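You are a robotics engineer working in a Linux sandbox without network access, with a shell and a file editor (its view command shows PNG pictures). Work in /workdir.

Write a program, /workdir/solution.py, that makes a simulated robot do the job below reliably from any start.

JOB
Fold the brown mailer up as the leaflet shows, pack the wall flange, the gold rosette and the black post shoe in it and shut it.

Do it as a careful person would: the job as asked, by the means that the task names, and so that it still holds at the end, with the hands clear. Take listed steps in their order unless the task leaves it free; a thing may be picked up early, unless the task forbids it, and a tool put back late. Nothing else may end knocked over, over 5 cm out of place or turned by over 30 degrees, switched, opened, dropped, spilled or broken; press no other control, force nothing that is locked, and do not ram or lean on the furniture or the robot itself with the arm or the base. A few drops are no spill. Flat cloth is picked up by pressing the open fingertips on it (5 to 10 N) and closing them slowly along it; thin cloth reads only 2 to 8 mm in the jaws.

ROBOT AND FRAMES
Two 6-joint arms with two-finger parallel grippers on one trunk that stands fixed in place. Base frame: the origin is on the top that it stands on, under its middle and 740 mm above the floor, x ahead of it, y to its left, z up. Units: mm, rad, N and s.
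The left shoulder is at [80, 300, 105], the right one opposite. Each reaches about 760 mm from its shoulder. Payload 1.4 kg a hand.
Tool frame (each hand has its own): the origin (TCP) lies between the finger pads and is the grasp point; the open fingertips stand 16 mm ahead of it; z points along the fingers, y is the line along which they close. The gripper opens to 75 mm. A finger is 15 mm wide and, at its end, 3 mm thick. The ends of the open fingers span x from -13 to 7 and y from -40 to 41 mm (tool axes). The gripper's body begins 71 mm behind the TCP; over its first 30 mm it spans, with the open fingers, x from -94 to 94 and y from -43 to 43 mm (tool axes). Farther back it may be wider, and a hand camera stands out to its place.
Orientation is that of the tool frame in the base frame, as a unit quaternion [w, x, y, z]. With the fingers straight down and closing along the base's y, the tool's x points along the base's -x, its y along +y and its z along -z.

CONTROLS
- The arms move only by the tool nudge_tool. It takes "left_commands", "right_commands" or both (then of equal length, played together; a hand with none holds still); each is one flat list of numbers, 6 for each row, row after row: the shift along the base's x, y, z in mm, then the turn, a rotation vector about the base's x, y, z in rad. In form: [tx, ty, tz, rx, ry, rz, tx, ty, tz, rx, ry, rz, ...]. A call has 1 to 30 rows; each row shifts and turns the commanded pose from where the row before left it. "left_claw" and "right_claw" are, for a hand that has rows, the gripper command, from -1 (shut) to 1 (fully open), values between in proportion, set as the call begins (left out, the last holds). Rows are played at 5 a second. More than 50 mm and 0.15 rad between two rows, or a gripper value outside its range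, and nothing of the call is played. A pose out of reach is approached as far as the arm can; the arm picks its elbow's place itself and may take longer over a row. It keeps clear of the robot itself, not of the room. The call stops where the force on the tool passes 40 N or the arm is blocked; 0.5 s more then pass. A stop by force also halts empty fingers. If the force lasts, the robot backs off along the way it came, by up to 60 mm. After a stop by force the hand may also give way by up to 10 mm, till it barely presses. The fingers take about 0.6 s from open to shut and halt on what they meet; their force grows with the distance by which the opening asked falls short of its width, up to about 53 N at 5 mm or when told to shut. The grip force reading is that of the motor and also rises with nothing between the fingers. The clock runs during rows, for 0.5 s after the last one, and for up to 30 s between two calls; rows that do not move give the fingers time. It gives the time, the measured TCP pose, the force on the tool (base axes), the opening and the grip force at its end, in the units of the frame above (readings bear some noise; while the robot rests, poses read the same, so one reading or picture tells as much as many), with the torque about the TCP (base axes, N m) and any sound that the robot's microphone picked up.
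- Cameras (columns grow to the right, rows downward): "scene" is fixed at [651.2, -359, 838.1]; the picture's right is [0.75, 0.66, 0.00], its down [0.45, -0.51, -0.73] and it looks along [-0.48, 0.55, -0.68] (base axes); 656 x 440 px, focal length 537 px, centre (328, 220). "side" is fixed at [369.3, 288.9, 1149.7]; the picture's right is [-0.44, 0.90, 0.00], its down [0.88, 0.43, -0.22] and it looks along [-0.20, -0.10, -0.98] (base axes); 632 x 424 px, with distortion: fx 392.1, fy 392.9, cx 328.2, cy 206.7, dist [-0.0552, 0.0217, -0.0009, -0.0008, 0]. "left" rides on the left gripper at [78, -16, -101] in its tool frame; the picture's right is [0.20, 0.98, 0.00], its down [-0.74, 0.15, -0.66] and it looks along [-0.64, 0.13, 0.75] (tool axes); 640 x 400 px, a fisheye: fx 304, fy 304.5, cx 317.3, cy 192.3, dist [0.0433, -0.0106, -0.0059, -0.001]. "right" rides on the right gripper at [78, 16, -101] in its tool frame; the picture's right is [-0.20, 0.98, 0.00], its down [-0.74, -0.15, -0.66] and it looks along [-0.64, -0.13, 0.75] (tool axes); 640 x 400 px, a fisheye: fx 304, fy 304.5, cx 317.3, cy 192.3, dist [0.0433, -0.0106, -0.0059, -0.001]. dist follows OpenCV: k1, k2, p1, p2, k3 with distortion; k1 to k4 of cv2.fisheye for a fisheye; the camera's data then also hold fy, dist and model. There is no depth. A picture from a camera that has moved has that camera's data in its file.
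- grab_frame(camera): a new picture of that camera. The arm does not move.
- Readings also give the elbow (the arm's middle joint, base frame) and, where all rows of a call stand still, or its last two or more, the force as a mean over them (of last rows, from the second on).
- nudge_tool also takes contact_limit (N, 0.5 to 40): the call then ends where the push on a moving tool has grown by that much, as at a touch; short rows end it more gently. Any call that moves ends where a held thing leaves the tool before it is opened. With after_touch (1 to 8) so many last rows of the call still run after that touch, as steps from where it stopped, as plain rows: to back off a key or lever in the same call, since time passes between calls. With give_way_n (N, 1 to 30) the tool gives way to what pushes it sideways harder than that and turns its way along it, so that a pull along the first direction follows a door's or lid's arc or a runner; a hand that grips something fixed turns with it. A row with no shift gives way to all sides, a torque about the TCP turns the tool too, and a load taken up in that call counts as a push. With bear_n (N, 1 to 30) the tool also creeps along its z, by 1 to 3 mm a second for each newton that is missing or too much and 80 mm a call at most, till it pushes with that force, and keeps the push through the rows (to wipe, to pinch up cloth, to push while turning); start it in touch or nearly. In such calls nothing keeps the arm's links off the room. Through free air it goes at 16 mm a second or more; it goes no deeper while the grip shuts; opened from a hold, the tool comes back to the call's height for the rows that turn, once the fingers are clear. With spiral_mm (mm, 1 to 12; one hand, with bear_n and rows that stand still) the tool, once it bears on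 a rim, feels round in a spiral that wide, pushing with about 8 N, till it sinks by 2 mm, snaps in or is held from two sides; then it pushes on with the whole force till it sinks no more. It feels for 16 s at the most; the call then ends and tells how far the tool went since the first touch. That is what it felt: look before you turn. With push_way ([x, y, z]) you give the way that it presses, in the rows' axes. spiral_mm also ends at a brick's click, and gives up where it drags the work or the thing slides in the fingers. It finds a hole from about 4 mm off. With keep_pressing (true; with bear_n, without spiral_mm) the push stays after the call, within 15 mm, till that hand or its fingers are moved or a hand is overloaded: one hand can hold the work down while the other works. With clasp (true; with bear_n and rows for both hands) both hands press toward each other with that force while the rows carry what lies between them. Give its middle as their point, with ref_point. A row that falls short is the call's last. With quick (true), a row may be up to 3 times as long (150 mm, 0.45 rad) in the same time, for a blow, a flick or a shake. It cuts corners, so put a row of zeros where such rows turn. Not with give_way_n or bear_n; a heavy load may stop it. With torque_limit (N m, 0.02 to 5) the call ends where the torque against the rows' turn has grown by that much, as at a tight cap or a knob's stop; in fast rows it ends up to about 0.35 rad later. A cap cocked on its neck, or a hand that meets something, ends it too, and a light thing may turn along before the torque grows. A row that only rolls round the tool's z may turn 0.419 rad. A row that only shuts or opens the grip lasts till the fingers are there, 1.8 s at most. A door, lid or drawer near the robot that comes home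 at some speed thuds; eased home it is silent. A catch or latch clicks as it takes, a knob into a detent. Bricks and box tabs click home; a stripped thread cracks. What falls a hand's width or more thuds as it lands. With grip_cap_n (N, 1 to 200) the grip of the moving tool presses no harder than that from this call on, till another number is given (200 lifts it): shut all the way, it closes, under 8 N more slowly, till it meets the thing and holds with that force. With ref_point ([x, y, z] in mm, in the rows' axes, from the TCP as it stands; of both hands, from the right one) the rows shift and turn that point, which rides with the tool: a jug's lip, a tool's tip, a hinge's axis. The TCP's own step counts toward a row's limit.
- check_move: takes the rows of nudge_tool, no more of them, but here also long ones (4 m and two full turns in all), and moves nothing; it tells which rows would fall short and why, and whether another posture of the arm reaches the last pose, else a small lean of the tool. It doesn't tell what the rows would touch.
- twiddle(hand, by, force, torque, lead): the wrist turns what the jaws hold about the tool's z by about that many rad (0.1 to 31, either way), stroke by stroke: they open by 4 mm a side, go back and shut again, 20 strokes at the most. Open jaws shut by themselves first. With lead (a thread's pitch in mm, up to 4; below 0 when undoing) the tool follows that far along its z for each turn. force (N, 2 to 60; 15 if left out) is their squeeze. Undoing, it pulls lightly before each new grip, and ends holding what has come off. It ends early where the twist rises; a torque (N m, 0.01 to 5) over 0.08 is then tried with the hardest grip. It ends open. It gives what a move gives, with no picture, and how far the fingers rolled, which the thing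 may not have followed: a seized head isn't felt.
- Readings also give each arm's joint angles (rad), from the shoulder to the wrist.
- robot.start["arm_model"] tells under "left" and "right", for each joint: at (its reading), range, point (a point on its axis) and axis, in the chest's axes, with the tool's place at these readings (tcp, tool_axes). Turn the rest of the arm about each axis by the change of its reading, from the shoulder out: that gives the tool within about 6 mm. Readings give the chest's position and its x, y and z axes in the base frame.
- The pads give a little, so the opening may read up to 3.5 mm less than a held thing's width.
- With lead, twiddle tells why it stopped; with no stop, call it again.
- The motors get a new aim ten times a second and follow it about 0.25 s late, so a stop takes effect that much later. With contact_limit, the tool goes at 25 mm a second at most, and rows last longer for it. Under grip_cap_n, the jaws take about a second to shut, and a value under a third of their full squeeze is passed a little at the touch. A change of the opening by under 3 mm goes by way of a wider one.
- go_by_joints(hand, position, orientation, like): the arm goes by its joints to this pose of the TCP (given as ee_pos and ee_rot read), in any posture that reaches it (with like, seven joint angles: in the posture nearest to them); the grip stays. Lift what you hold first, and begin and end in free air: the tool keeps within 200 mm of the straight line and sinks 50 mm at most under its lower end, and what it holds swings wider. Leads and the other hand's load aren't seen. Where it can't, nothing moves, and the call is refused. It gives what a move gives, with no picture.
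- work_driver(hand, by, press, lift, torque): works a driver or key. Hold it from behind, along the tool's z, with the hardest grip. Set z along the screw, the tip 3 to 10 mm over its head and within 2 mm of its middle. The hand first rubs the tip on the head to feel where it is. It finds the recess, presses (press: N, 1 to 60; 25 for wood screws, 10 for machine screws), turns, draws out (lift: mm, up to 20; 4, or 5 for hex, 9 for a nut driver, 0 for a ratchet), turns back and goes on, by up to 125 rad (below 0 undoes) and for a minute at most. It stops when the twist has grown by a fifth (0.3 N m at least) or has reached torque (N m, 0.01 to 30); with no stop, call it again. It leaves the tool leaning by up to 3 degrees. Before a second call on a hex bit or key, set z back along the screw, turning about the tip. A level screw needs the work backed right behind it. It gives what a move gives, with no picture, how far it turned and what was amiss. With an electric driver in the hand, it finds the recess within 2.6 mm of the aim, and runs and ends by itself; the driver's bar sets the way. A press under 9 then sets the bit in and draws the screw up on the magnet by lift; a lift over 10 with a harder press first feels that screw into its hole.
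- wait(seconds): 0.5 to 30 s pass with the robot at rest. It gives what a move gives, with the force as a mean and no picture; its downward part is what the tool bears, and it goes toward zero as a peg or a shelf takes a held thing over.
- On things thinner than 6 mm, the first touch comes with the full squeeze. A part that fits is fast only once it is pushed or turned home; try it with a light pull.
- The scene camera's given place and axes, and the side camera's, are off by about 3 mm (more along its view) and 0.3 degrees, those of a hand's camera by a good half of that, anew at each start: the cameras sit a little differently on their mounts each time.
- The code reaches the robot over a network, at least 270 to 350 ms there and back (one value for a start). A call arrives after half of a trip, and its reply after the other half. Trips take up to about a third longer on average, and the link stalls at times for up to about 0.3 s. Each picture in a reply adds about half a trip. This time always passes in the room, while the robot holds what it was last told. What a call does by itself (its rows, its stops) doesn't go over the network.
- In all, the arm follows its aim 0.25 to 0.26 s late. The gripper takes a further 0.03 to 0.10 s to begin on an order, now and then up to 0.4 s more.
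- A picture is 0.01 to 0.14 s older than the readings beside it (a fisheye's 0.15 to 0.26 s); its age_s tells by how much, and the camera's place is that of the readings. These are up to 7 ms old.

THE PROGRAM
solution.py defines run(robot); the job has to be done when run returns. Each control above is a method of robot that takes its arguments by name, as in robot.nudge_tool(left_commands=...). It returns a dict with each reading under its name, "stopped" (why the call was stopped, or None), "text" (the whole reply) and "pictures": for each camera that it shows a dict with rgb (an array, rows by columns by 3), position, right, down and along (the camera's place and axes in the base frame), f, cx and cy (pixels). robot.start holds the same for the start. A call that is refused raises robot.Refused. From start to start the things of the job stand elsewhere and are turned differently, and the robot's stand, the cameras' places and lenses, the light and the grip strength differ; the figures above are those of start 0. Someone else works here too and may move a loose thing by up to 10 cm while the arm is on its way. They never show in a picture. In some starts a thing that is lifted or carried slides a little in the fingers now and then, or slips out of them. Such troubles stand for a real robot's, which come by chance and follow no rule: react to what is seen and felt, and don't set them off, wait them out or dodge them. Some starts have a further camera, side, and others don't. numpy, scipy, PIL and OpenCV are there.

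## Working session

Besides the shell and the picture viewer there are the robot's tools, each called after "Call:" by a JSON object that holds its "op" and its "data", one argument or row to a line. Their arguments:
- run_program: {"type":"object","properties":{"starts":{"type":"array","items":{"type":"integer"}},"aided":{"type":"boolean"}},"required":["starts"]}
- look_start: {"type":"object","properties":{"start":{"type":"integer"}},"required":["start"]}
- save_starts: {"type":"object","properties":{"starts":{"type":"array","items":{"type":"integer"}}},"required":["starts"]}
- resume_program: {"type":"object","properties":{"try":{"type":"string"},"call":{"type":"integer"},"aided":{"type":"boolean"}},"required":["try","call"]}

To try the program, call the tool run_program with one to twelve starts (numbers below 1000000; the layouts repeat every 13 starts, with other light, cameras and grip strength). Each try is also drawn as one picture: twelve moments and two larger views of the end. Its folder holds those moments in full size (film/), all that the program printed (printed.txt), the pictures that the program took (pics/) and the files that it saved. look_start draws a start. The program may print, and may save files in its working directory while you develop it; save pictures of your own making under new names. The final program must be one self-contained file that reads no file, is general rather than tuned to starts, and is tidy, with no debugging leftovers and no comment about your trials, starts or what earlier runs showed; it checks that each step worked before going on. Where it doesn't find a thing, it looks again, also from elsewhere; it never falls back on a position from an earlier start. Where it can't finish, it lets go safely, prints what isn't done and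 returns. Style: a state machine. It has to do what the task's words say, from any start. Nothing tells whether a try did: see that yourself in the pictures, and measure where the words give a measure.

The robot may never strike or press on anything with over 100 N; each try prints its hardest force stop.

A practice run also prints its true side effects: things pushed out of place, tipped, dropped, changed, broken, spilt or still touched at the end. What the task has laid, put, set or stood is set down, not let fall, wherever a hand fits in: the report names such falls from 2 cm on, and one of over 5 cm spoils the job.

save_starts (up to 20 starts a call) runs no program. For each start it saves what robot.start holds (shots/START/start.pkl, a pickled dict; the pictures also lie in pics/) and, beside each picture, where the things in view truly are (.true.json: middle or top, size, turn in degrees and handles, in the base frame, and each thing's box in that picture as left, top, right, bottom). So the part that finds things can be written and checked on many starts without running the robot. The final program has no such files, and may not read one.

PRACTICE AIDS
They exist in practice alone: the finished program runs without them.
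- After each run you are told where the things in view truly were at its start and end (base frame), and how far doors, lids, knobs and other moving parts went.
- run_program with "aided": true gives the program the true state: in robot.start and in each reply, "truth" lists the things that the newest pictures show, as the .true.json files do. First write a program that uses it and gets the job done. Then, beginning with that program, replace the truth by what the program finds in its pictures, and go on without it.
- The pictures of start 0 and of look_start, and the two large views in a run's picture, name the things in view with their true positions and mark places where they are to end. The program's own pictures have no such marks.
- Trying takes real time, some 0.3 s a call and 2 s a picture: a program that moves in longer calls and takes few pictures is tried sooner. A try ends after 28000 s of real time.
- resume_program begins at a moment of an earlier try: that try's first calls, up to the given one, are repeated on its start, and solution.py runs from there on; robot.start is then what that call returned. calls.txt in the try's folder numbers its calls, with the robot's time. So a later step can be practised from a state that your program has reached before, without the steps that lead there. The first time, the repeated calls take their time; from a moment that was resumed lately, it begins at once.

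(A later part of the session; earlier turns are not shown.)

```bash
cd /workdir; cat src/m3_sight.py
```

```text
# --------------------------------------------------------------------------------------- sight

FIXED_SPHERES = np.array([(-0.16 * z, 0, z, 26) for z in range(60, 700, 25)] + [(0, 0, 15, 52)]
                         + [(x, y, z, 45) for y in (300, -300) for x, z in ((60, 25), (60, 70), (70, 110), (20, 0), (85, 0))], float)
VIEW_DOUBT = vec(0.7, 0.7, 0.7, 0.15, 0.15, 0.15)
DEGREE = np.pi / 180


class Camera:
    """A camera, fixed or on an arm, and how it sits on its mount."""

    def __init__(self, name, arm=None):
        self.name, self.arm, self.offsets = name, arm, np.zeros(6)
        self.doubt = vec(1.5, 1.5, 1.5, 0.17, 0.17, 0.17) if arm else vec(3, 3, 6, 0.3, 0.3, 0.3)


class View:
    """A picture, where it was taken from and which parts of the robot may be in the way."""

    def __init__(self, camera, picture, arms):
        self.camera, self.offsets = camera, np.zeros(6)
        self.focal, self.centre = vec(picture["f"], picture.get("fy", picture["f"])), vec(picture["cx"], picture["cy"])
        self.fisheye, self.dist = picture.get("model") == "fisheye", picture.get("dist", np.zeros(5))
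        axes = np.stack([picture[key] for key in ("right", "down", "along")], 1)
        self.mount = frame(Rotation.from_matrix(axes).as_matrix(), picture["position"])
        if camera.arm:
            self.q = camera.arm.q
            self.mount = inverse(forward(camera.arm.hand, self.q).pose) @ self.mount
        logs = np.log(cv2.GaussianBlur(picture["rgb"].astype(np.float32), (0, 0), 0.5) + 8)
        # brightness, the yellowness that tells card from wood in any light, and the warmth that tells the parts from both
        self.shades = logs @ np.float32([[0.4, -1, 1], [0.5, 2, 0], [0.1, -1, -1]])
        self.size = vec(*logs.shape[1::-1])
        spheres = [arm_spheres(arm.hand, arm.links(), arm.opening, arm.loaded) for arm in arms.values()]
        centres = carry(inverse(self.pose), np.vstack([c for c, _ in spheres] + [FIXED_SPHERES[:, :3]]))
        radii = np.concatenate([r for _, r in spheres] + [FIXED_SPHERES[:, 3]]) + 2
        ahead = (centres[:, 2] > 0) & (norm(centres) > radii + 22)
        self.blockers = centres[ahead], radii[ahead]

    @property
    def pose(self):
        arm = self.camera.arm
        return (arm.links(self.q).pose if arm else np.eye(4)) @ self.mount @ twist(self.camera.offsets + self.offsets)

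    def pixels(self, points):
        """Where points given in the camera's axes show in the picture."""
        x, y, z = np.moveaxis(points, -1, 0)
        k = self.dist
        if self.fisheye:
            r = np.hypot(x, y) + 1e-6
            t = np.arctan2(r, z)
            t2 = np.minimum(t * t, 1.7)
            scale = t * (1 + t2 * (k[0] + t2 * (k[1] + t2 * (k[2] + t2 * k[3])))) / r
            u, v = x * scale, y * scale
        else:
            x, y = x / np.maximum(z, 1), y / np.maximum(z, 1)
            r2 = np.minimum(x * x + y * y, 2)
            scale = 1 + r2 * (k[0] + r2 * (k[1] + r2 * k[4]))
            u = x * scale + 2 * k[2] * x * y + k[3] * (r2 + 2 * x * x)
            v = y * scale + k[2] * (r2 + 2 * y * y) + 2 * k[3] * x * y
        return np.stack([u, v], -1) * self.focal + self.centre

    def frames(self, pixels, margin=4):
        return ((pixels > margin) & (pixels < self.size - margin)).all(-1)

    def shows(self, points):
        """Whether points given in the camera's axes are in the picture and not behind the robot."""
        centres, radii = self.blockers
        length = norm(points)
        nearest = (points / length[:, None]) @ centres.T
        hidden = ((centres ** 2).sum(1) - nearest ** 2 < radii ** 2) & (nearest > 0) & (nearest - radii < length[:, None])
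        return self.frames(self.pixels(points)) & ~hidden.any(1)

    @cached_property
    def card_map(self):
        """1 where the picture has the colour of card, -1 where it has not, 0 where it cannot tell."""
        table = carry(inverse(self.pose), grid(range(-40, 300, 20), range(-500, 501, 20), [0]))
        yellow = cv2.GaussianBlur(self.shades[..., 1], (0, 0), 1.5)
        wood = np.percentile(np.append(sample(yellow, self.pixels(table[self.shows(table)])), yellow[::40, ::40]), 40)
        card = np.clip((yellow - wood) / 0.04 - 1, -1, 1)
        for centre, radius in zip(*self.blockers):
            cv2.circle(card, np.int32(self.pixels(centre)), int(self.focal[0] * radius / norm(centre)), 0, -1)
        card[[0, -1]], card[:, [0, -1]] = 0, 0
        return card

    def cardness(self, points):
        """How well each set of rim points, given in the camera's axes, parts what looks like card from what does not."""
        inside, outside = np.split(sample(self.card_map, self.pixels(points.astype(np.float32))), 2, -1)
        return (inside - outside).mean(-1)


def sample(image, pixels):
    """The values of an image at any array of pixels."""
    flat = pixels.reshape(-1, 2).astype(np.float32)
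    rows = np.resize(flat, (len(flat) // 1024 + 1, 1024, 2)) if len(flat) else np.zeros((1, 1, 2), np.float32)
    values = cv2.remap(image, rows, None, cv2.INTER_LINEAR, borderMode=cv2.BORDER_REPLICATE)
    return values.reshape(-1, *image.shape[2:])[:len(flat)].reshape(pixels.shape[:-1] + image.shape[2:])


class Outline:
    """Points along the edges of all panels of the flat blank, and the planes that bound the panels."""
    SPACING = 7.0

    def __init__(self):
        self.names = list(PANELS)
        rows = []
        for i, (name, panel) in enumerate(PANELS.items()):
            for a, b, normal in zip(panel.outline, np.roll(panel.outline, -1, 0), panel.normals):
                count = max(round(norm(b - a) / self.SPACING), 1)
                for point in along(a, b, (np.arange(count) + 0.5) / count):
                    joined = [k for k, (other, piece) in enumerate(PANELS.items()) if piece.beyond(point + 0.5 * normal) < 0
                              and (other == panel.parent or piece.parent == name)]
                    if not self.is_notched(name, point):
                        rows.append((*point, *normal, i, max(joined + [i]) if joined else 0))
        rows = np.array(rows)
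        self.points, self.normals = np.pad(rows[:, :2], ((0, 0), (0, 1))), np.pad(rows[:, 2:4], ((0, 0), (0, 1)))
        self.panel, self.crease = rows[:, 4].astype(int), rows[:, 5].astype(int)
        self.planes = np.zeros((len(PANELS), 2 + max(len(p.outline) for p in PANELS.values()), 4))
        self.planes[:] = (0, 0, 1, CARD)
        for planes, panel in zip(self.planes, PANELS.values()):
            planes[1] = (0, 0, -1, 0)
            planes[2:2 + len(panel.reach)] = np.c_[panel.normals, 0 * panel.reach, panel.reach]
        self.hangs = np.eye(len(PANELS), dtype=bool)        # [i, j]: panel i turns with crease j
        for i, name in enumerate(self.names[1:], 1):
            self.hangs[i] |= self.hangs[self.names.index(PANELS[name].parent)]

    @staticmethod
    def is_notched(name, point):
        """The front wall's thumb notch and the inner walls' tabs leave the plain outline."""
        x, y = np.abs(point)
        return (name == "front" and x < 13 and y > 120) or (kind(name) == "inner" and x > 244 and 17 < y < 43)

    def cast(self, poses, rays):
        """How far along each ray from the origin the card begins (inf for nowhere), and which way it faces there."""
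        normals = self.planes[..., :3] @ np.swapaxes(poses[:, :3, :3], 1, 2)
        reach = self.planes[..., 3] + (normals * poses[:, None, :3, 3]).sum(-1)
        depth, facing = np.full(len(rays), np.inf), np.zeros((len(rays), 3))
        for panel, normal, offset in zip(PANELS.values(), normals, reach):
            count = 2 + len(panel.reach)
            slope = normal[:count] @ rays.T + 1e-9
            crossing = offset[:count, None] / slope
            enter = np.where(slope < 0, crossing, 0).max(0)
            hit = (enter < np.where(slope > 0, crossing, np.inf).min(0)) & (enter < depth)
            depth[hit], facing[hit] = enter[hit], normal[0] * np.sign(slope[0, hit])[:, None]
        return depth, facing


OUTLINE = Outline()


class Edges:
    """Those edges of the mailer that a view should show, as points in the camera's axes."""

    def __init__(self, view, place, angles, unsure=()):
        o = OUTLINE
        self.view, self.box = view, inverse(view.pose) @ on_table(place)
        self.poses = self.box @ np.array(list(unfold(angles).values()))
        bend = np.array([0.0] + [angles[name] for name in HINGES])[o.crease]
        left_out = o.hangs[:, [o.names.index(name) for name in unsure]].any(1)
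        picked = np.flatnonzero(((o.crease == 0) | (bend > 20)) & ~left_out[o.panel])
        picked, face = np.tile(picked, 2), np.repeat((0.0, CARD), len(picked))
        pose = self.poses[o.panel[picked]]
        inset = face / 2 * np.tan(np.radians(np.minimum(bend[picked], 120) / 2))
        local = o.points[picked] + face[:, None] * EZ - inset[:, None] * o.normals[picked]
        points = (pose[:, :3, :3] @ local[..., None])[..., 0] + pose[:, :3, 3]
        out, up = (pose[:, :3, :3] @ o.normals[picked, :, None])[..., 0], pose[:, :3, 2] * np.sign(face - 1)[:, None]
        keep = np.flatnonzero(((points * out).sum(1) < 0) | ((points * up).sum(1) < 0))
        keep = keep[view.shows(points[keep])]
        points, picked, tangents = points[keep], picked[keep], np.cross(out, up)[keep]
        length = norm(points)
        rays = points / length[:, None]
        across = np.cross(rays, tangents)
        self.weights = norm(across)
        across /= self.weights[:, None] + 1e-9
        aside = 2.5 / view.focal[0] * across
        depth, facing = (a.reshape(3, len(rays), *a.shape[1:]) for a in
                         o.cast(self.poses, np.vstack([rays, rays - aside, rays + aside])))
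        card = np.isfinite(depth[1:]) * 1.0
        step = np.abs(np.subtract(*np.minimum(depth[1:], 1e4)))
        keep = (depth[0] > length - 2) & (self.weights > 0.35) & ((step > 12) | ((facing[1] * facing[2]).sum(1) < 0.9))
        self.points, self.across, self.weights, self.panel = points[keep], across[keep], self.weights[keep], o.panel[picked[keep]]
        self.side = (card[0] - card[1])[keep]       # 1 where there is card on the near side only, -1 on the far side only
        self.pixels = view.pixels(self.points)
        tangents = view.pixels(self.points + 0.5 * tangents[keep]) - self.pixels
        self.tangents = tangents / norm(tangents)[:, None]
        normals = self.tangents[:, ::-1] * (1, -1)
        self.scale = 2 * ((view.pixels(self.points + 0.5 * self.across) - self.pixels) * normals).sum(1)      # px per mm
        self.normals, self.scale = normals * np.sign(self.scale)[:, None], np.abs(self.scale)

    def evidence(self, reach):
        """Offsets across the edges, up to reach pixels, and for each edge and offset how much speaks for an edge there."""
        offsets = np.arange(-2 * np.ceil(reach) - 8, 2 * np.ceil(reach) + 9) / 2
        spots = (self.pixels[:, None, None] + offsets[:, None, None] * self.normals[:, None, None]
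                 + np.arange(-2, 3, 2)[:, None] * self.tangents[:, None, None])
        light, yellow, _ = np.moveaxis(sample(self.view.shades, spots).mean(2), -1, 0)
        count = len(offsets) - 16

        def at(values, offset):
            return values[:, 8 + offset:8 + offset + count]

        rise = at(light, 2) - at(light, -2) - 0.25 * (at(light, 6) - at(light, -6))
        rise = rise ** 2 / (rise ** 2 + 0.06 ** 2)
        drop = sum(at(yellow, -k) - at(yellow, k) for k in (2, 4, 6)) / 3
        drop = np.tanh(self.side[:, None] * drop / 0.07)
        return at(offsets[None], 0)[0], 1.5 * rise - 0.6 + np.where(self.side[:, None], 1.5 * drop - 0.5, 0)

    def support(self, slack=1.0):
        """For each edge, what speaks for it within slack pixels."""
        offsets, evidence = self.evidence(slack)
        return self.weights * (evidence - 0.5 * (offsets / slack) ** 2).max(1, initial=-9)

    def turning(self, axis, about):
        """By how many pixels each edge moves per degree of a turn."""
        return self.scale * (np.cross(axis, self.points - about) * self.across).sum(1) * DEGREE

    def shifting(self, direction):
        return self.scale * (self.across @ direction)

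    def slopes(self):
        """How the edges move with the mailer's place, with its hinge angles, with the camera and with its arm."""
        view, box, camera, seen = self.view, self.box, self.view.camera, inverse(self.view.pose)
        slopes = {"place": [self.shifting(axis) for axis in seen[:3, :2].T] + [self.turning(box[:3, 2], box[:3, 3])]}
        for i, (name, pose) in enumerate(zip(HINGES, self.poses[1:]), 1):
            panel = PANELS[name]
            slopes[name] = [OUTLINE.hangs[self.panel, i] * self.turning(pose[:3, :3] @ panel.axis, carry(pose, panel.hinge[None]))]
        slopes[view] = slopes[camera] = [-self.shifting(axis) for axis in np.eye(3)] + [-self.turning(axis, 0) for axis in np.eye(3)]
        if camera.arm:
            links = camera.arm.links(view.q)
            points, axes = carry(seen, np.array(links.points)), np.array(links.axes) @ seen[:3, :3].T
            slopes[camera.arm] = ([-self.turning(axis, point) / DEGREE for axis, point in zip(axes, points)]
                                  + [-self.shifting(axis) for axis in seen[:3, :3].T]
                                  + [-self.turning(axis, points[0]) for axis in seen[:3, :3].T])
        return slopes


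def rim_points(angles):
    """Points a little inside the mailer's cut edges, then as many a little outside, in its own axes."""
    o = OUTLINE
    cut = np.flatnonzero(o.crease == 0)[::3]
    poses = np.array(list(unfold(angles).values()))[o.panel[cut]]
    inside, outside = (carry(poses, (o.points[cut] + away * o.normals[cut] + CARD / 2 * EZ)[:, None]) for away in (-12, 12))
    free = card_gap(angles, outside, 0) > 6
    return np.vstack([inside[free, 0], outside[free, 0]])


def cardness(views, places, points):
    """How well rim points, set at each of these places, part what looks like card in the views from what does not."""
    return np.concatenate([sum(view.cardness(carry(inverse(view.pose) @ on_table(batch), points)) for view in views)
                           for batch in np.array_split(places, len(places) // 2000 + 1)])


def spans_of(sizes, first=0):
    ends = first + np.cumsum(list(sizes.values()), dtype=int)
    return {key: np.arange(end - size, end) for (key, size), end in zip(sizes.items(), ends)}


class Tracker:
    """Estimates the mailer's place and hinge angles along with the offsets of arms and cameras, and how sure it is of them."""

    def __init__(self, world, cameras):
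        self.world = world
        self.devices = cameras + [camera.arm for camera in cameras if camera.arm]
        doubts = {"place": (20, 20, 6), **dict.fromkeys(HINGES, (0.3,)), **{device: device.doubt for device in self.devices}}
        self.spans = spans_of({key: len(doubt) for key, doubt in doubts.items()})
        self.covariance = np.diag(np.concatenate(list(doubts.values())) ** 2)
        self.state = np.zeros(len(self.covariance))

    @property
    def state(self):
        return np.concatenate([self.world.place, [self.world.angles[name] for name in HINGES]] + [d.offsets for d in self.devices])

    @state.setter
    def state(self, values):
        self.world.place = values[self.spans["place"]]
        self.world.angles.update({name: values[self.spans[name][0]] for name in HINGES})
        for device in self.devices:
            device.offsets = values[self.spans[device]]

    def loosen(self, doubts):
        for key, doubt in doubts.items():
            self.covariance[self.spans[key], self.spans[key]] += np.square(doubt)

    def doubt(self, key):
        return np.sqrt(self.covariance[self.spans[key], self.spans[key]].max())

    def edges(self, views, unsure=()):
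        return [Edges(view, self.world.place, self.world.angles, unsure) for view in views]

    def support(self, views, slack=1.0, unsure=(), only=None):
        """How much of the edges, or of those that turn with one crease, the views should show, and what speaks for them."""
        amount = total = 0.0
        for edges in self.edges(views, unsure):
            counted = 1 if only is None else OUTLINE.hangs[edges.panel, OUTLINE.names.index(only)]
            amount, total = amount + (counted * edges.weights).sum(), total + (counted * edges.support(slack)).sum()
        return amount, total

    def fit(self, views, blurs, unsure=()):
        """Adjust everything till the model's edges lie on those in the views; returns the covariance that is left."""
        size = len(self.covariance)
        spans = {**self.spans, **spans_of(dict.fromkeys(views, 6), size)}
        root = block_diag(np.linalg.cholesky(self.covariance), *[np.diag(VIEW_DOUBT)] * len(views))
        start, change = np.pad(self.state, (0, 6 * len(views))), np.zeros(len(root))
        for view in views:
            view.offsets = np.zeros(6)
        for blur in blurs:
            slopes, weights, evidence = [], [], []
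            for edges in self.edges(views, unsure):
                slopes.append(np.zeros((len(edges.points), len(root))))
                for key, columns in edges.slopes().items():
                    slopes[-1][:, spans[key]] = np.transpose(columns)
                offsets, speaks = edges.evidence(3 * blur + 2)
                weights.append(0.25 * edges.weights)
                evidence.append(speaks)
            slopes, weights, likely = np.vstack(slopes) @ root, np.concatenate(weights), np.exp(1.3 * np.vstack(evidence))
            step = np.zeros(len(root))
            for _ in range(6):
                away = offsets - (slopes @ step)[:, None]
                share = likely * np.exp(-0.5 * (away / blur) ** 2) + 1e-9
                share /= share.sum(1, keepdims=True)
                pull = (share * away).sum(1)
                sharp = np.clip(1 - ((share * away ** 2).sum(1) - pull ** 2) / blur ** 2, 0.1, 1)
                hessian = slopes.T @ (slopes * (weights * sharp / blur ** 2)[:, None]) + np.eye(len(root))
                step += np.linalg.solve(hessian, slopes.T @ (weights * pull / blur ** 2) - change - step)
            change += step
            values = start + root @ change
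            self.state = values[:size]
            for view in views:
                view.offsets = values[spans[view]]
        return (root @ np.linalg.solve(hessian, root.T))[:size, :size]

    def search(self, views, places, unsure=(), count=6):
        """Try the mailer at these places; the most card-like are fitted, and the best of those becomes its place."""
        scores, before, trials = cardness(views, places, rim_points(self.world.angles)), self.state, []
        for _ in range(count):
            self.world.place = best = places[scores.argmax()]
            scores[norm((places - best)[:, :2]) + 2 * np.abs(wrap(places[:, 2] - best[2])) < 30] = -np.inf
            self.fit(views, (12, 7, 4, 2), unsure)
            trials.append((self.support(views, 2, unsure)[1], self.world.place))
            self.state = before
        self.world.place = max(trials, key=lambda trial: trial[0])[1]

    def sweep(self, views, name, low, high, unsure):
        """Set a hinge to the angle in this range that the views speak for most, and near ties to what was expected."""
        expected, scores = self.world.angles[name], {}
        for self.world.angles[name] in np.arange(low, high + 1, 3.0):
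            angle = self.world.angles[name]
            scores[angle] = self.support(views, 3, unsure)[1] - abs(angle - expected) / 15
        self.world.angles[name] = max(scores, key=scores.get)

    def update(self, views, ranges, places=None):
        """Take the views in, with some hinges anywhere in their ranges; tells whether the model fits them.

        If it does not, nothing is changed."""
        before, unsure = self.state, [name for name in HINGES if name in ranges]
        if places is not None:
            self.search(views, places, unsure)
        start = self.state
        self.fit(views, (12, 7, 4, 2), unsure)
        for name in list(unsure):
            unsure.remove(name)
            self.sweep(views, name, *ranges[name], unsure)
        start[:3 + len(HINGES)] = self.state[:3 + len(HINGES)]
        self.state = start
        covariance = self.fit(views, (6, 3, 1.5, 1))
        self.rating = [self.support(views, 1.5, only=name) for name in (None, *ranges)]
        if all(total > 0.3 * amount + least for (amount, total), least in zip(self.rating, [10] + [2] * len(ranges))):
            self.covariance = covariance
            return True
        self.state = before
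        return False

    def align_wrist(self, view):
        """A first guess of a wrist's offsets, from a view of the mailer by its camera."""
        arm, points = view.camera.arm, carry(self.world.pose, rim_points(self.world.angles))
        offsets = np.pad(np.radians(grid(*[np.arange(-12, 12.1, 1.5)] * 3)), ((0, 0), (3, 6)))
        poses = forward(arm.hand, view.q + offsets[:, :6] + sag(arm.hand, view.q)).pose
        arm.offsets = offsets[view.cardness(carry(inverse(poses @ view.mount), points)).argmax()]
```

```bash
cd /workdir; cat src/m4_plan.py
```

```text
# ------------------------------------------------------------------------------------ planning

AMPLE = 25.0        # a margin (mm) beyond which more is no better
JOINT_EFFORT = vec(3, 3, 3, 2, 2, 1)
BASE_X = (40.0, 292.0)          # the mailer's base is kept within this, well on the table


@dataclass
class World:
    """What is known of the things of the job."""
    place: np.ndarray = None                    # the mailer's x, y and yaw
    angles: dict = field(default_factory=lambda: dict.fromkeys(HINGES, 0.0))
    board: np.ndarray = None                    # the board's pose, if it has been seen
    parts: dict = field(default_factory=dict)   # the middle of each part's underside, as last seen
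    free_x: tuple = (-190.0, 436.0)             # no leaflet stands between these

    @property
    def pose(self):
        return on_table(self.place)

    def having(self, changes):
        return {**self.angles, **changes}

    def room_gap(self, points, board=True):
        """The gap between points and the things round the free middle of the table."""
        x, z = points[..., 0], points[..., 2]
        gap = 0.85 * (np.minimum(self.free_x[1] - x, x - self.free_x[0]) + 0.55 * z)
        if board:
            gap = np.minimum(gap, z - 33 if self.board is None else block_gap(points, self.board, vec(55, 130, 33)))
        return gap

    def head_room(self, places, angles):
        """How far the raised parts of the mailer, folded like this, are from everything at each of these places."""
        points = card_points(angles)
        points = carry(on_table(places), points[points[:, 2] > min(12, points[:, 2].max() - 1)])
        gaps = [cylinder_gap(points, centre, radius, top) for centre, radius, top in
                (((0, 0), 20, 1e4), ((0, 0), 48, 85), ((40, 300), 80, 250), ((40, -300), 80, 250))]
        return np.minimum.reduce(gaps + [self.room_gap(points) + 5]).min(-1)

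    def standing_room(self, places):
        """How freely the mailer stands at each of these places."""
        support = np.vstack([PANELS["base"].outline, (0, 56 + 50 * (self.angles["back"] < 30))])
        base = carry(on_table(places), np.c_[support, np.zeros(5)])[..., 0]
        return np.minimum.reduce([self.head_room(places, self.angles),
                                  self.room_gap(carry(on_table(places), card_points(self.angles))).min(-1) + 5,
                                  np.minimum(BASE_X[1] - base, base - BASE_X[0]).min(-1) + AMPLE])


@dataclass
class Stroke:
    """One hand's way of doing its share of a step: the key poses, in the mailer's axes."""
    hand: str
    poses: np.ndarray
    merit: float            # the margin to the card and the table, less what speaks against this way
    how: dict


def stroke(hand, keys, touched=(), penalty=0.0, **how):
    """keys: the hand's pose, its opening and the hinge angles at some moments of the stroke."""
    gap = AMPLE
    for pose, opening, angles in keys:
        centres, radii = hand_spheres(hand, opening)
        centres, n = carry(pose, centres), 2 * len(FINGER)
        gap = min(gap, 12 + 2 * card_gap(angles, centres[:n], radii[:n], touched),
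                  8 + card_gap(angles, centres[n:], radii[n:]), 12 + 2 * (centres[:, 2] - radii).min())
    return Stroke(hand, np.array([key[0] for key in keys]), gap - penalty, how)


@dataclass
class Step:
    """Something to be done to the mailer: run(job, *strokes) does it, with one stroke out of each role."""
    name: str
    run: callable
    roles: list
    sweep: list             # hinge angles that the mailer goes through
    worth: float = 0.0
    outcome: dict = None    # the hinge angles with which the mailer must then get on to the station
    station: tuple = None


class Planner:
    def __init__(self, arms, world):
        self.arms, self.world = arms, world
        self.shunned = []       # hands and last poses of strokes that have failed

    def margins(self, way, places):
        """The arm's least margin over a stroke at each place, and its guarded points where that is above zero."""
        margin = np.full(len(places), -99.0)
        poses = on_table(places)[:, None] @ way.poses
        q, slack = backward(way.hand, poses)
        near = np.flatnonzero(np.minimum(slack, joint_margin(q)).min(-1) > -4)
        q, slack = self.arms[way.hand].solve(poses[near])
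        links = forward(way.hand, q)
        if "press" in way.how:
            q = q + joint_torques(links, -np.outer(way.how["press"], EZ), links.pose[..., :3, 3]) / STIFFNESS
            links, slack = forward(way.hand, q), np.minimum(slack, joint_margin(q))
        points = guarded_points(way.hand, links)
        margin[near] = np.minimum.reduce([3 * slack, body_gap(way.hand, links),
                                          self.world.room_gap(points, "part" not in way.how).min(-1) + 10]).min(-1)
        for hand, pose in self.shunned:
            if hand == way.hand:
                alike = norm((poses[:, -1] - pose)[:, :3].reshape(-1, 12) * np.tile((150, 150, 150, 1), 3)) < 35
                margin[alike] = np.minimum(margin[alike], AMPLE) - 8
        return margin, dict(zip(near, points.astype(np.float32)))

    def rate(self, roles, places):
        """For each place of the mailer, the best score and the strokes that reach it: a worker's, then a holder's."""
        scores, points, ways = [], [], []
        for role in roles:
            ways.append([way for way in role if way.merit > 0])
            rated = [self.margins(way, places) for way in ways[-1]]
            points.append([p for _, p in rated])
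            scores.append(np.array([np.minimum(np.minimum(m, AMPLE), way.merit) + 0.1 * way.merit + 0.02 * np.minimum(m, 60)
                                    for way, (m, _) in zip(ways[-1], rated)]).reshape(-1, len(places)))
        best, chosen = np.zeros(len(places)), [None] * len(places)
        if not all(ways):
            return best, chosen
        for i in np.flatnonzero(np.min([score.max(0) for score in scores], 0) > 0):
            ranks = [[k for k in np.argsort(-score[:, i]) if score[k, i] > 0] for score in scores]
            for k in ranks[0][:12]:
                own = scores[0][k, i]
                if own <= best[i]:
                    break
                if len(roles) == 1:
                    best[i], chosen[i] = own, [ways[0][k]]
                    continue
                helpers = [m for m in ranks[1] if ways[1][m].hand != ways[0][k].hand][:30]
                if helpers:
                    worker, holders = points[0][k][i], np.array([points[1][m][i][-1:] for m in helpers])
                    uncrossed = SIGN[ways[0][k].hand] * (worker[..., 0, 1] - holders[..., 0, 1]) - 50
                    apart = np.minimum(arms_gap(worker, holders) + 12, uncrossed).min(-1)
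                    team = np.minimum(np.minimum(own, scores[1][helpers, i]), apart) + 0.01 * np.minimum(apart, 80)
                    if team.max() > best[i]:
                        best[i], chosen[i] = team.max(), [ways[0][k], ways[1][helpers[team.argmax()]]]
        return best, chosen

    def choose(self, steps, slide=True):
        """The best of these steps at the best place: its value, the step, its strokes and the slides that lead there."""
        floor = Floor(self, sliding_holds(self.world) if slide else [])
        cells = np.argwhere((floor.effort < 1e5) & ((floor.room > 5) | (floor.effort == 0)))
        best, onward = (-np.inf, None, None, []), {}
        for step in steps:
            effort = floor.effort + 25 * (floor.effort > 0)
            if step.station is not None:
                key = tuple(step.outcome.values())
                if key not in onward:
                    later = replace(self.world, angles=step.outcome)
                    onward[key] = np.minimum(Floor(Planner(self.arms, later), sliding_holds(later), step.station).effort, 250)
                effort = effort + onward[key]
            effort = effort[tuple(cells.T)]
            for batch in np.array_split(np.argsort(effort), len(cells) // 250 + 1):
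                batch = batch[22 + step.worth - 0.08 * effort[batch] > best[0]]
                places = floor.grid[tuple(cells[batch].T)]
                room = np.min([self.world.head_room(places, angles) for angles in step.sweep], 0)
                batch, places, room = batch[room > 3], places[room > 3], room[room > 3]
                if len(batch):
                    scores, chosen = self.rate(step.roles, places)
                    scores = np.minimum(scores, room + 10)
                    values = np.where(scores > 5, np.minimum(scores, 20 + scores / 15) + step.worth - 0.08 * effort[batch], -np.inf)
                    if values.max() > best[0]:
                        best = (values.max(), step, chosen[values.argmax()], floor.legs(tuple(cells[batch[values.argmax()]])))
        return best

    def free_margin(self, hand, q, card=True):
        """The margin of the arm at these joint angles to everything that it should not touch."""
        arm, other = self.arms[hand], self.arms[OTHER[hand]]
        read = forward(hand, q)
        centres, radii = arm_spheres(hand, arm.links(q), arm.opening, arm.loaded)
        gaps = [3 * joint_margin(q) + 5, body_gap(hand, read) + 5,
                arms_gap(guarded_points(hand, read), guarded_points(other.hand, forward(other.hand, other.q))) + 5,
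                (self.world.room_gap(centres) - radii).min(-1), (centres[..., 2] - radii).min(-1) - 15]
        if card and self.world.place is not None:
            local = (centres - self.world.pose[:3, 3]) @ self.world.pose[:3, :3]
            gaps.append(card_gap(self.world.angles, local, radii) - 8)
        return np.minimum.reduce(gaps)

    def vantage(self, hand, mount, points, unlike=()):
        """A pose of the hand from which its camera, at mount, has a good view of points, unlike those at other joint angles."""
        arm, rng = self.arms[hand], np.random.default_rng(len(unlike))
        heading, slope, roll = np.radians(rng.uniform((0, 25, -70), (360, 85, 70), (6000, 3))).T
        axes = rotation(EZ, heading) @ rotation(EX, -np.pi / 2 - slope) @ rotation(EZ, roll)
        eye = points.mean(0) + rng.normal(0, 35, (6000, 3)) - rng.uniform(220, 420, (6000, 1)) * axes[..., 2]
        cameras = frame(axes @ rotation(EX, -0.25), eye)
        q, margin = arm.solve(cameras @ inverse(mount))
        q, cameras = (values[(margin > 6) & (np.abs(q[:, 0]) < 1.4)] for values in (q, cameras))
        local = carry(inverse(cameras), points)
        side, up = np.degrees(np.arctan2(local[..., :2], local[..., 2:])).T
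        value = ((np.abs(side) < 52) & (up > -34) & (up < 8)).mean(0) * (300 / norm(local).mean(-1)) ** 0.5
        value = value * np.minimum(0.2 - cameras[:, 2, 2], 1) - 0.015 * norm((q - arm.q) * JOINT_EFFORT)
        if len(unlike):
            value += 0.25 * np.minimum(norm(q[:, None] - np.array(unlike)).min(-1), 1.5)
        for batch in np.array_split(np.argsort(-value), len(value) // 60 + 1):
            free = batch[self.free_margin(hand, q[batch]) > 18] if len(batch) else []
            if len(free):
                return arm.links(q[free[0]]).pose
        return None

    def route(self, hand, goal):
        """Joint angles to pass through on a free way to goal."""
        start = self.arms[hand].q
        ends = np.minimum(self.free_margin(hand, np.array([start, goal])) - 2, AMPLE)

        def rating(stops):
            legs = np.concatenate([along(a, b, np.arange(1, 15) / 14) for a, b in zip(stops, stops[1:])], -2)
            travelled = np.cumsum(norm(np.diff(legs, axis=-2, prepend=start + 0 * legs[..., :1, :]) * JOINT_EFFORT), -1)
            wanted = np.minimum(np.minimum(ends[0] + 30 * travelled, ends[1] + 30 * (travelled[..., -1:] - travelled)), 18)
            return np.minimum((self.free_margin(hand, legs) - wanted).min(-1), 0) - travelled[..., -1]

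        rng = np.random.default_rng(0)
        best, stops = rating([start, goal]), []
        direct = norm((goal - start) * JOINT_EFFORT)
        for spread in (0.15, 0.3, 0.5, 0.2, 0.1):
            if best > -1.3 * direct - 1.5:
                break
            centre = stops or [start + (goal - start) / 3, goal - (goal - start) / 3]
            vias = [c + rng.normal(0, spread, (120, 6)) for c in centre]
            ratings = rating([start + 0 * vias[0], *vias, goal + 0 * vias[0]])
            if ratings.max() > best:
                best, stops = ratings.max(), [via[ratings.argmax()] for via in vias]
        return stops + [goal]


class Floor:
    """The places to which the mailer can be slid by the given holds, and the effort of getting there from origin."""
    REGRIP = 14.0

    def __init__(self, planner, holds, origin=None):
        world = planner.world
        spans = ((100, 270, 18), (-330, 330, 33), (0, 0, 0))
        axes = [now + step * np.arange(min(np.ceil((low - now) / step), 0), max((high - now) // step, 0) + 1)
                for now, (low, high, step) in zip(world.place[:2], spans)] + [world.place[2] + 12.0 * np.arange(30)]
        self.grid = np.stack(np.meshgrid(*axes, indexing="ij"), -1)
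        self.holds = [hold for hold in holds if hold.merit > 0]
        places = self.grid.reshape(-1, 3)
        self.room = world.standing_room(places).reshape(self.grid.shape[:3])
        off = self.grid - (world.place if origin is None else origin)
        off = norm(off[..., :2]) + np.abs(wrap(off[..., 2])) + (0 if origin is None else 100 * (self.room < 5))
        self.start = np.unravel_index(off.argmin(), off.shape)
        free = np.flatnonzero(self.room > min(4, self.room[self.start] - 1))
        margin = np.full((len(self.holds), len(places)), -99.0)
        for row, hold in zip(margin, self.holds):
            row[free] = np.minimum(planner.margins(hold, places[free])[0], hold.merit + 8)
        margin = margin.reshape(-1, *self.room.shape)
        self.toll = np.where(margin > 3, 0.4 * np.maximum(20 - margin, 0) + 0.3 * np.maximum(15 - self.room, 0), 1e6)
        self.moves = [(m, norm(vec(*m) * (0.5, 0.9, 1))) for m in itertools.product((-1, 0, 1), repeat=3) if any(m)]
        self.cost = np.full(margin.shape, 1e6)
        self.effort = np.full(self.room.shape, 1e6)
        self.effort[self.start] = 0
        for _ in range(120):
            cost = np.minimum(self.cost, self.effort + self.REGRIP + 3 * self.toll)
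            padded = np.pad(np.pad(cost, ((0, 0), (1, 1), (1, 1), (0, 0)), constant_values=1e6), ((0, 0),) * 3 + ((1, 1),), "wrap")
            for (i, j, k), length in self.moves:
                beside = padded[:, 1 + i:, 1 + j:, 1 + k:][:, :cost.shape[1], :cost.shape[2], :cost.shape[3]]
                cost = np.minimum(cost, beside + length + self.toll)
            if not self.holds or (cost >= self.cost).all():
                break
            self.cost, self.effort = cost, np.minimum(self.effort, cost.min(0))

    def legs(self, goal):
        """The holds, each with its list of places, that take the mailer to the grid's cell goal."""
        legs, cell = [], goal
        while cell != self.start:
            h = self.cost[(slice(None), *cell)].argmin()
            cost, path = self.cost[h], [cell]
            while cost[cell] < self.effort[cell] + self.REGRIP + 3 * self.toll[h][cell] - 1e-6:
                cells = [((cell[0] + i, cell[1] + j, (cell[2] + k) % cost.shape[2]), length) for (i, j, k), length in self.moves
                         if 0 <= cell[0] + i < cost.shape[0] and 0 <= cell[1] + j < cost.shape[1]]
                cell = min(cells, key=lambda c: cost[c[0]] + c[1])[0]
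                path.insert(0, cell)
            legs.insert(0, (self.holds[h], np.array([self.grid[c] for c in path])))
        return legs
```

```bash
cd /workdir; cat src/m5_body.py src/m5_eyes.py
```

```text
# -------------------------------------------------------------------------------------- motion

MOST_LEAD = vec(5, 5, 4, 2.2, 1.6, 0.5) * 1000 / STIFFNESS      # about 10 N at the fingertips


@dataclass
class Push:
    """A pose to be kept while the hand pushes with a force, at a point given in its own axes."""
    pose: np.ndarray
    force: np.ndarray
    at: tuple = (0, 0, 0)


class Body:
    """Moves the arms through true poses and keeps their readings."""

    def __init__(self, robot, world):
        self.robot = robot
        self.arms = {hand: Arm(hand) for hand in HANDS}
        self.planner = Planner(self.arms, world)
        self.reply = None
        self.clicks = 0
        self.read(robot.start)
        for arm in self.arms.values():
            arm.aim = arm.q

    def read(self, reply):
        self.reply = reply
        self.clicks += str(reply.get("heard")).count("click")
        for hand, arm in self.arms.items():
            w, x, y, z = reply[hand + "_ee_rot"]
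            tcp = frame(Rotation.from_quat([x, y, z, w]).as_matrix(), reply[hand + "_ee_pos"])
            arm.q = backward(hand, tcp @ TCP_TO_TIPS)[0]
            arm.opening = reply[hand + "_gripper_width"]
            arm.force = np.array(reply[hand + "_ft_force"])

    def wait(self, seconds):
        self.read(self.robot.wait(seconds=seconds))

    def aim_for(self, hand, target):
        """The soft joints push as hard as their aim lies beyond where they are."""
        pose = target.pose if isinstance(target, Push) else target
        q, margin = self.arms[hand].solve(pose)
        if margin < -4:
            raise Setback("a pose is out of reach")
        if isinstance(target, Push):
            links = self.arms[hand].links(q)
            q = q + joint_torques(links, target.force, carry(pose, np.array([target.at]))[0]) / STIFFNESS
        return np.clip(q, JOINT_LOW + 0.003, JOINT_HIGH - 0.003)

    def play(self, aims, openings=None, step=45.0, **options):
        """Take the arms through lists of joint angles; tells whether they got through.

        The controller also stops where something leaves the fingers; unless they are loaded, that is no reason to."""
        count = max(len(path) for path in aims.values())
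        paths = {h: np.array([self.arms[h].aim, *path] + [path[-1]] * (count - len(path))) for h, path in aims.items()}
        rows = {h: [path[0]] for h, path in paths.items()}
        for i in range(count):
            for parts in itertools.count(1):
                legs = {h: along(path[i], path[i + 1], np.arange(parts + 1) / parts) for h, path in paths.items()}
                steps = np.vstack([self.commands(h, leg) for h, leg in legs.items()])
                if norm(steps[:, :3]).max() < step and norm(steps[:, 3:]).max() < 0.14 * min(1, 0.3 + step / 45):
                    break
            for h, leg in legs.items():
                rows[h] += list(leg[1:])
        for first in range(0, len(rows[next(iter(rows))]) - 1, 30):
            call = dict(options)
            for h, path in rows.items():
                part = np.array(path[first:first + 31])
                call[h + "_commands"] = self.commands(h, part).ravel().tolist()
                self.arms[h].aim = part[-1]
                if openings and h in openings:
                    call[h + "_claw"] = float(np.clip(openings[h] / 37.5 - 1, -1, 1))
            self.read(self.robot.nudge_tool(**call))
            stopped = self.reply["stopped"]
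            if stopped:
                row = re.search(r"row (\d+)", stopped)
                rest = {h: [arm.aim] for h, arm in self.arms.items() if norm(arm.aim - arm.q) > 0.03}
                for arm in self.arms.values():
                    arm.aim = arm.q
                if any(self.arms[h].loaded for h in aims) or "left the tool" not in stopped or not row:
                    return False
                rest.update({h: path[min(first + int(row[1]), len(path) - 1):] for h, path in rows.items()})
                return self.play(rest, None, step, **options)
            if any("out of reach" in key for key in self.reply):
                return False
        return True

    @staticmethod
    def commands(hand, q):
        tcp = forward(hand, q).pose @ inverse(TCP_TO_TIPS)
        spin = rotvec(tcp[1:, :3, :3] @ np.swapaxes(tcp[:-1, :3, :3], 1, 2))
        return np.hstack([np.diff(tcp[:, :3, 3], axis=0), spin])

    def move_both(self, targets, openings=None, **options):
        aims = {hand: [self.aim_for(hand, t) for t in path] for hand, path in targets.items()}
        if not self.play(aims, openings, **options):
            raise Setback("a move was stopped")

    def move(self, hand, *targets, opening=None, **options):
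        self.move_both({hand: targets}, None if opening is None else {hand: opening}, **options)

    def insist(self, paths, tries=3):
        """Take the hands through poses against card that resists: the aims go on by as much as the hands fall short."""
        leads = {hand: np.zeros(6) for hand in paths}
        for poses in zip(*paths.values()):
            goals = {hand: self.aim_for(hand, pose) for hand, pose in zip(paths, poses)}
            for _ in range(tries):
                if not self.play({hand: [np.clip(goal + leads[hand], JOINT_LOW + 0.003, JOINT_HIGH - 0.003)] * 2
                                  for hand, goal in goals.items()}, step=10):
                    raise Setback("a move was stopped")
                for hand, goal in goals.items():
                    leads[hand] = np.clip(leads[hand] + 1.2 * (goal - self.arms[hand].q), -MOST_LEAD, MOST_LEAD)
                if all(norm((self.arms[hand].pose - pose)[:3, 3]) < 2.5 for hand, pose in zip(paths, poses)):
                    break

    def grip(self, openings, force=60):
        """Set the fingers of the hands named and give them time; returns nothing, the arms hold the openings."""
        self.play({hand: [self.arms[hand].aim] * 3 for hand in openings}, openings, grip_cap_n=force)

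    def squeeze(self, hand, force=60):
        """Shut the fingers on what is between them, and once more if the motor does not take up the force."""
        self.grip({hand: 0}, force)
        if self.reply[hand + "_grip_force"] < 0.6 * min(force, 45):
            self.grip({hand: self.arms[hand].opening + 4}, force)
            self.grip({hand: 0}, force)

    def touch_down(self, hand, pose):
        """Lower the fingertips lightly onto what is expected at pose; returns how much higher they came to rest."""
        self.move(hand, raised(pose, 8), raised(pose, -7), step=12)
        return self.arms[hand].pose[2, 3] - pose[2, 3] - 0.5

    def travel(self, hand, pose, opening=None):
        """Go round whatever is in the way to a pose in free air."""
        arm, goal = self.arms[hand], self.aim_for(hand, pose)
        if not self.play({hand: self.planner.route(hand, goal)}, None if opening is None else {hand: opening}):
            raise Setback("the arm was stopped on its way")
        if np.abs(arm.q - goal).max() > 0.022:       # an earlier stop has shifted the aim
            arm.aim = arm.q
            self.play({hand: [goal]})

    def can_reach(self, hand, targets):
        """Asks the controller whether it would take the arm through these targets."""
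        aims = np.array([self.arms[hand].aim] + [self.aim_for(hand, target) for target in targets])
        return "fall short" not in self.robot.check_move(**{hand + "_commands": self.commands(hand, aims).ravel().tolist()})["text"]

    def park(self, hand):
        heading = vec(cos(28), SIGN[hand] * sin(28), 0)
        rest = hand_at(vec(60, 300 * SIGN[hand], 150) + 300 * heading, EZ, -heading, 25)
        if norm(self.arms[hand].pose[:3, 3] - rest[:3, 3]) > 40:
            self.travel(hand, rest)


# ------------------------------------------------------------------------------------- looking

class Eyes:
    """Takes pictures and brings the world up to date with them."""

    def __init__(self, body, world):
        self.body, self.world = body, world
        pictures = body.robot.start["pictures"]
        self.cameras = {name: Camera(name, body.arms.get(name)) for name in pictures}
        self.fixed = [name for name in pictures if name not in HANDS]
        self.mounts = {hand: View(self.cameras[hand], pictures[hand], body.arms).mount for hand in HANDS}

    def view(self, name):
        return View(self.cameras[name], self.body.robot.grab_frame(camera=name)["pictures"][name], self.body.arms)

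    def view_of(self, hand, points, unlike=()):
        """Take the hand to where its camera sees these points well; returns the views taken, if any."""
        pose = self.body.planner.vantage(hand, self.mounts[hand], points, [view.q for view in unlike])
        if pose is None:
            return []
        self.body.travel(hand, pose, None if self.body.arms[hand].loaded else 75)
        self.body.wait(0.5)
        return [self.view(hand)]

    def survey(self):
        """Find the flat blank, and learn from it how the arms and cameras truly stand."""
        world = self.world
        views = [self.view(name) for name in self.fixed]
        search(views, world, grid(range(40, 300, 16), range(-330, 331, 16), range(0, 360, 6)))
        for hand in HANDS:
            own = []
            for _ in range(5):
                own += self.view_of(hand, carry(world.pose, card_points(world.angles)), own)
                if len(own) <= 2:
                    align_wrist(own, world)
                fit(own, replace(world, place=world.place.copy()), {"place": (5, 5, 1)}, (10, 6, 3, 1.5), calibrate=True)
            self.body.park(hand)
            views += own
        fit(views, world, {"place": (10, 10, 2)}, (4, 2, 1, 0.8), calibrate=True)
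        return views
```

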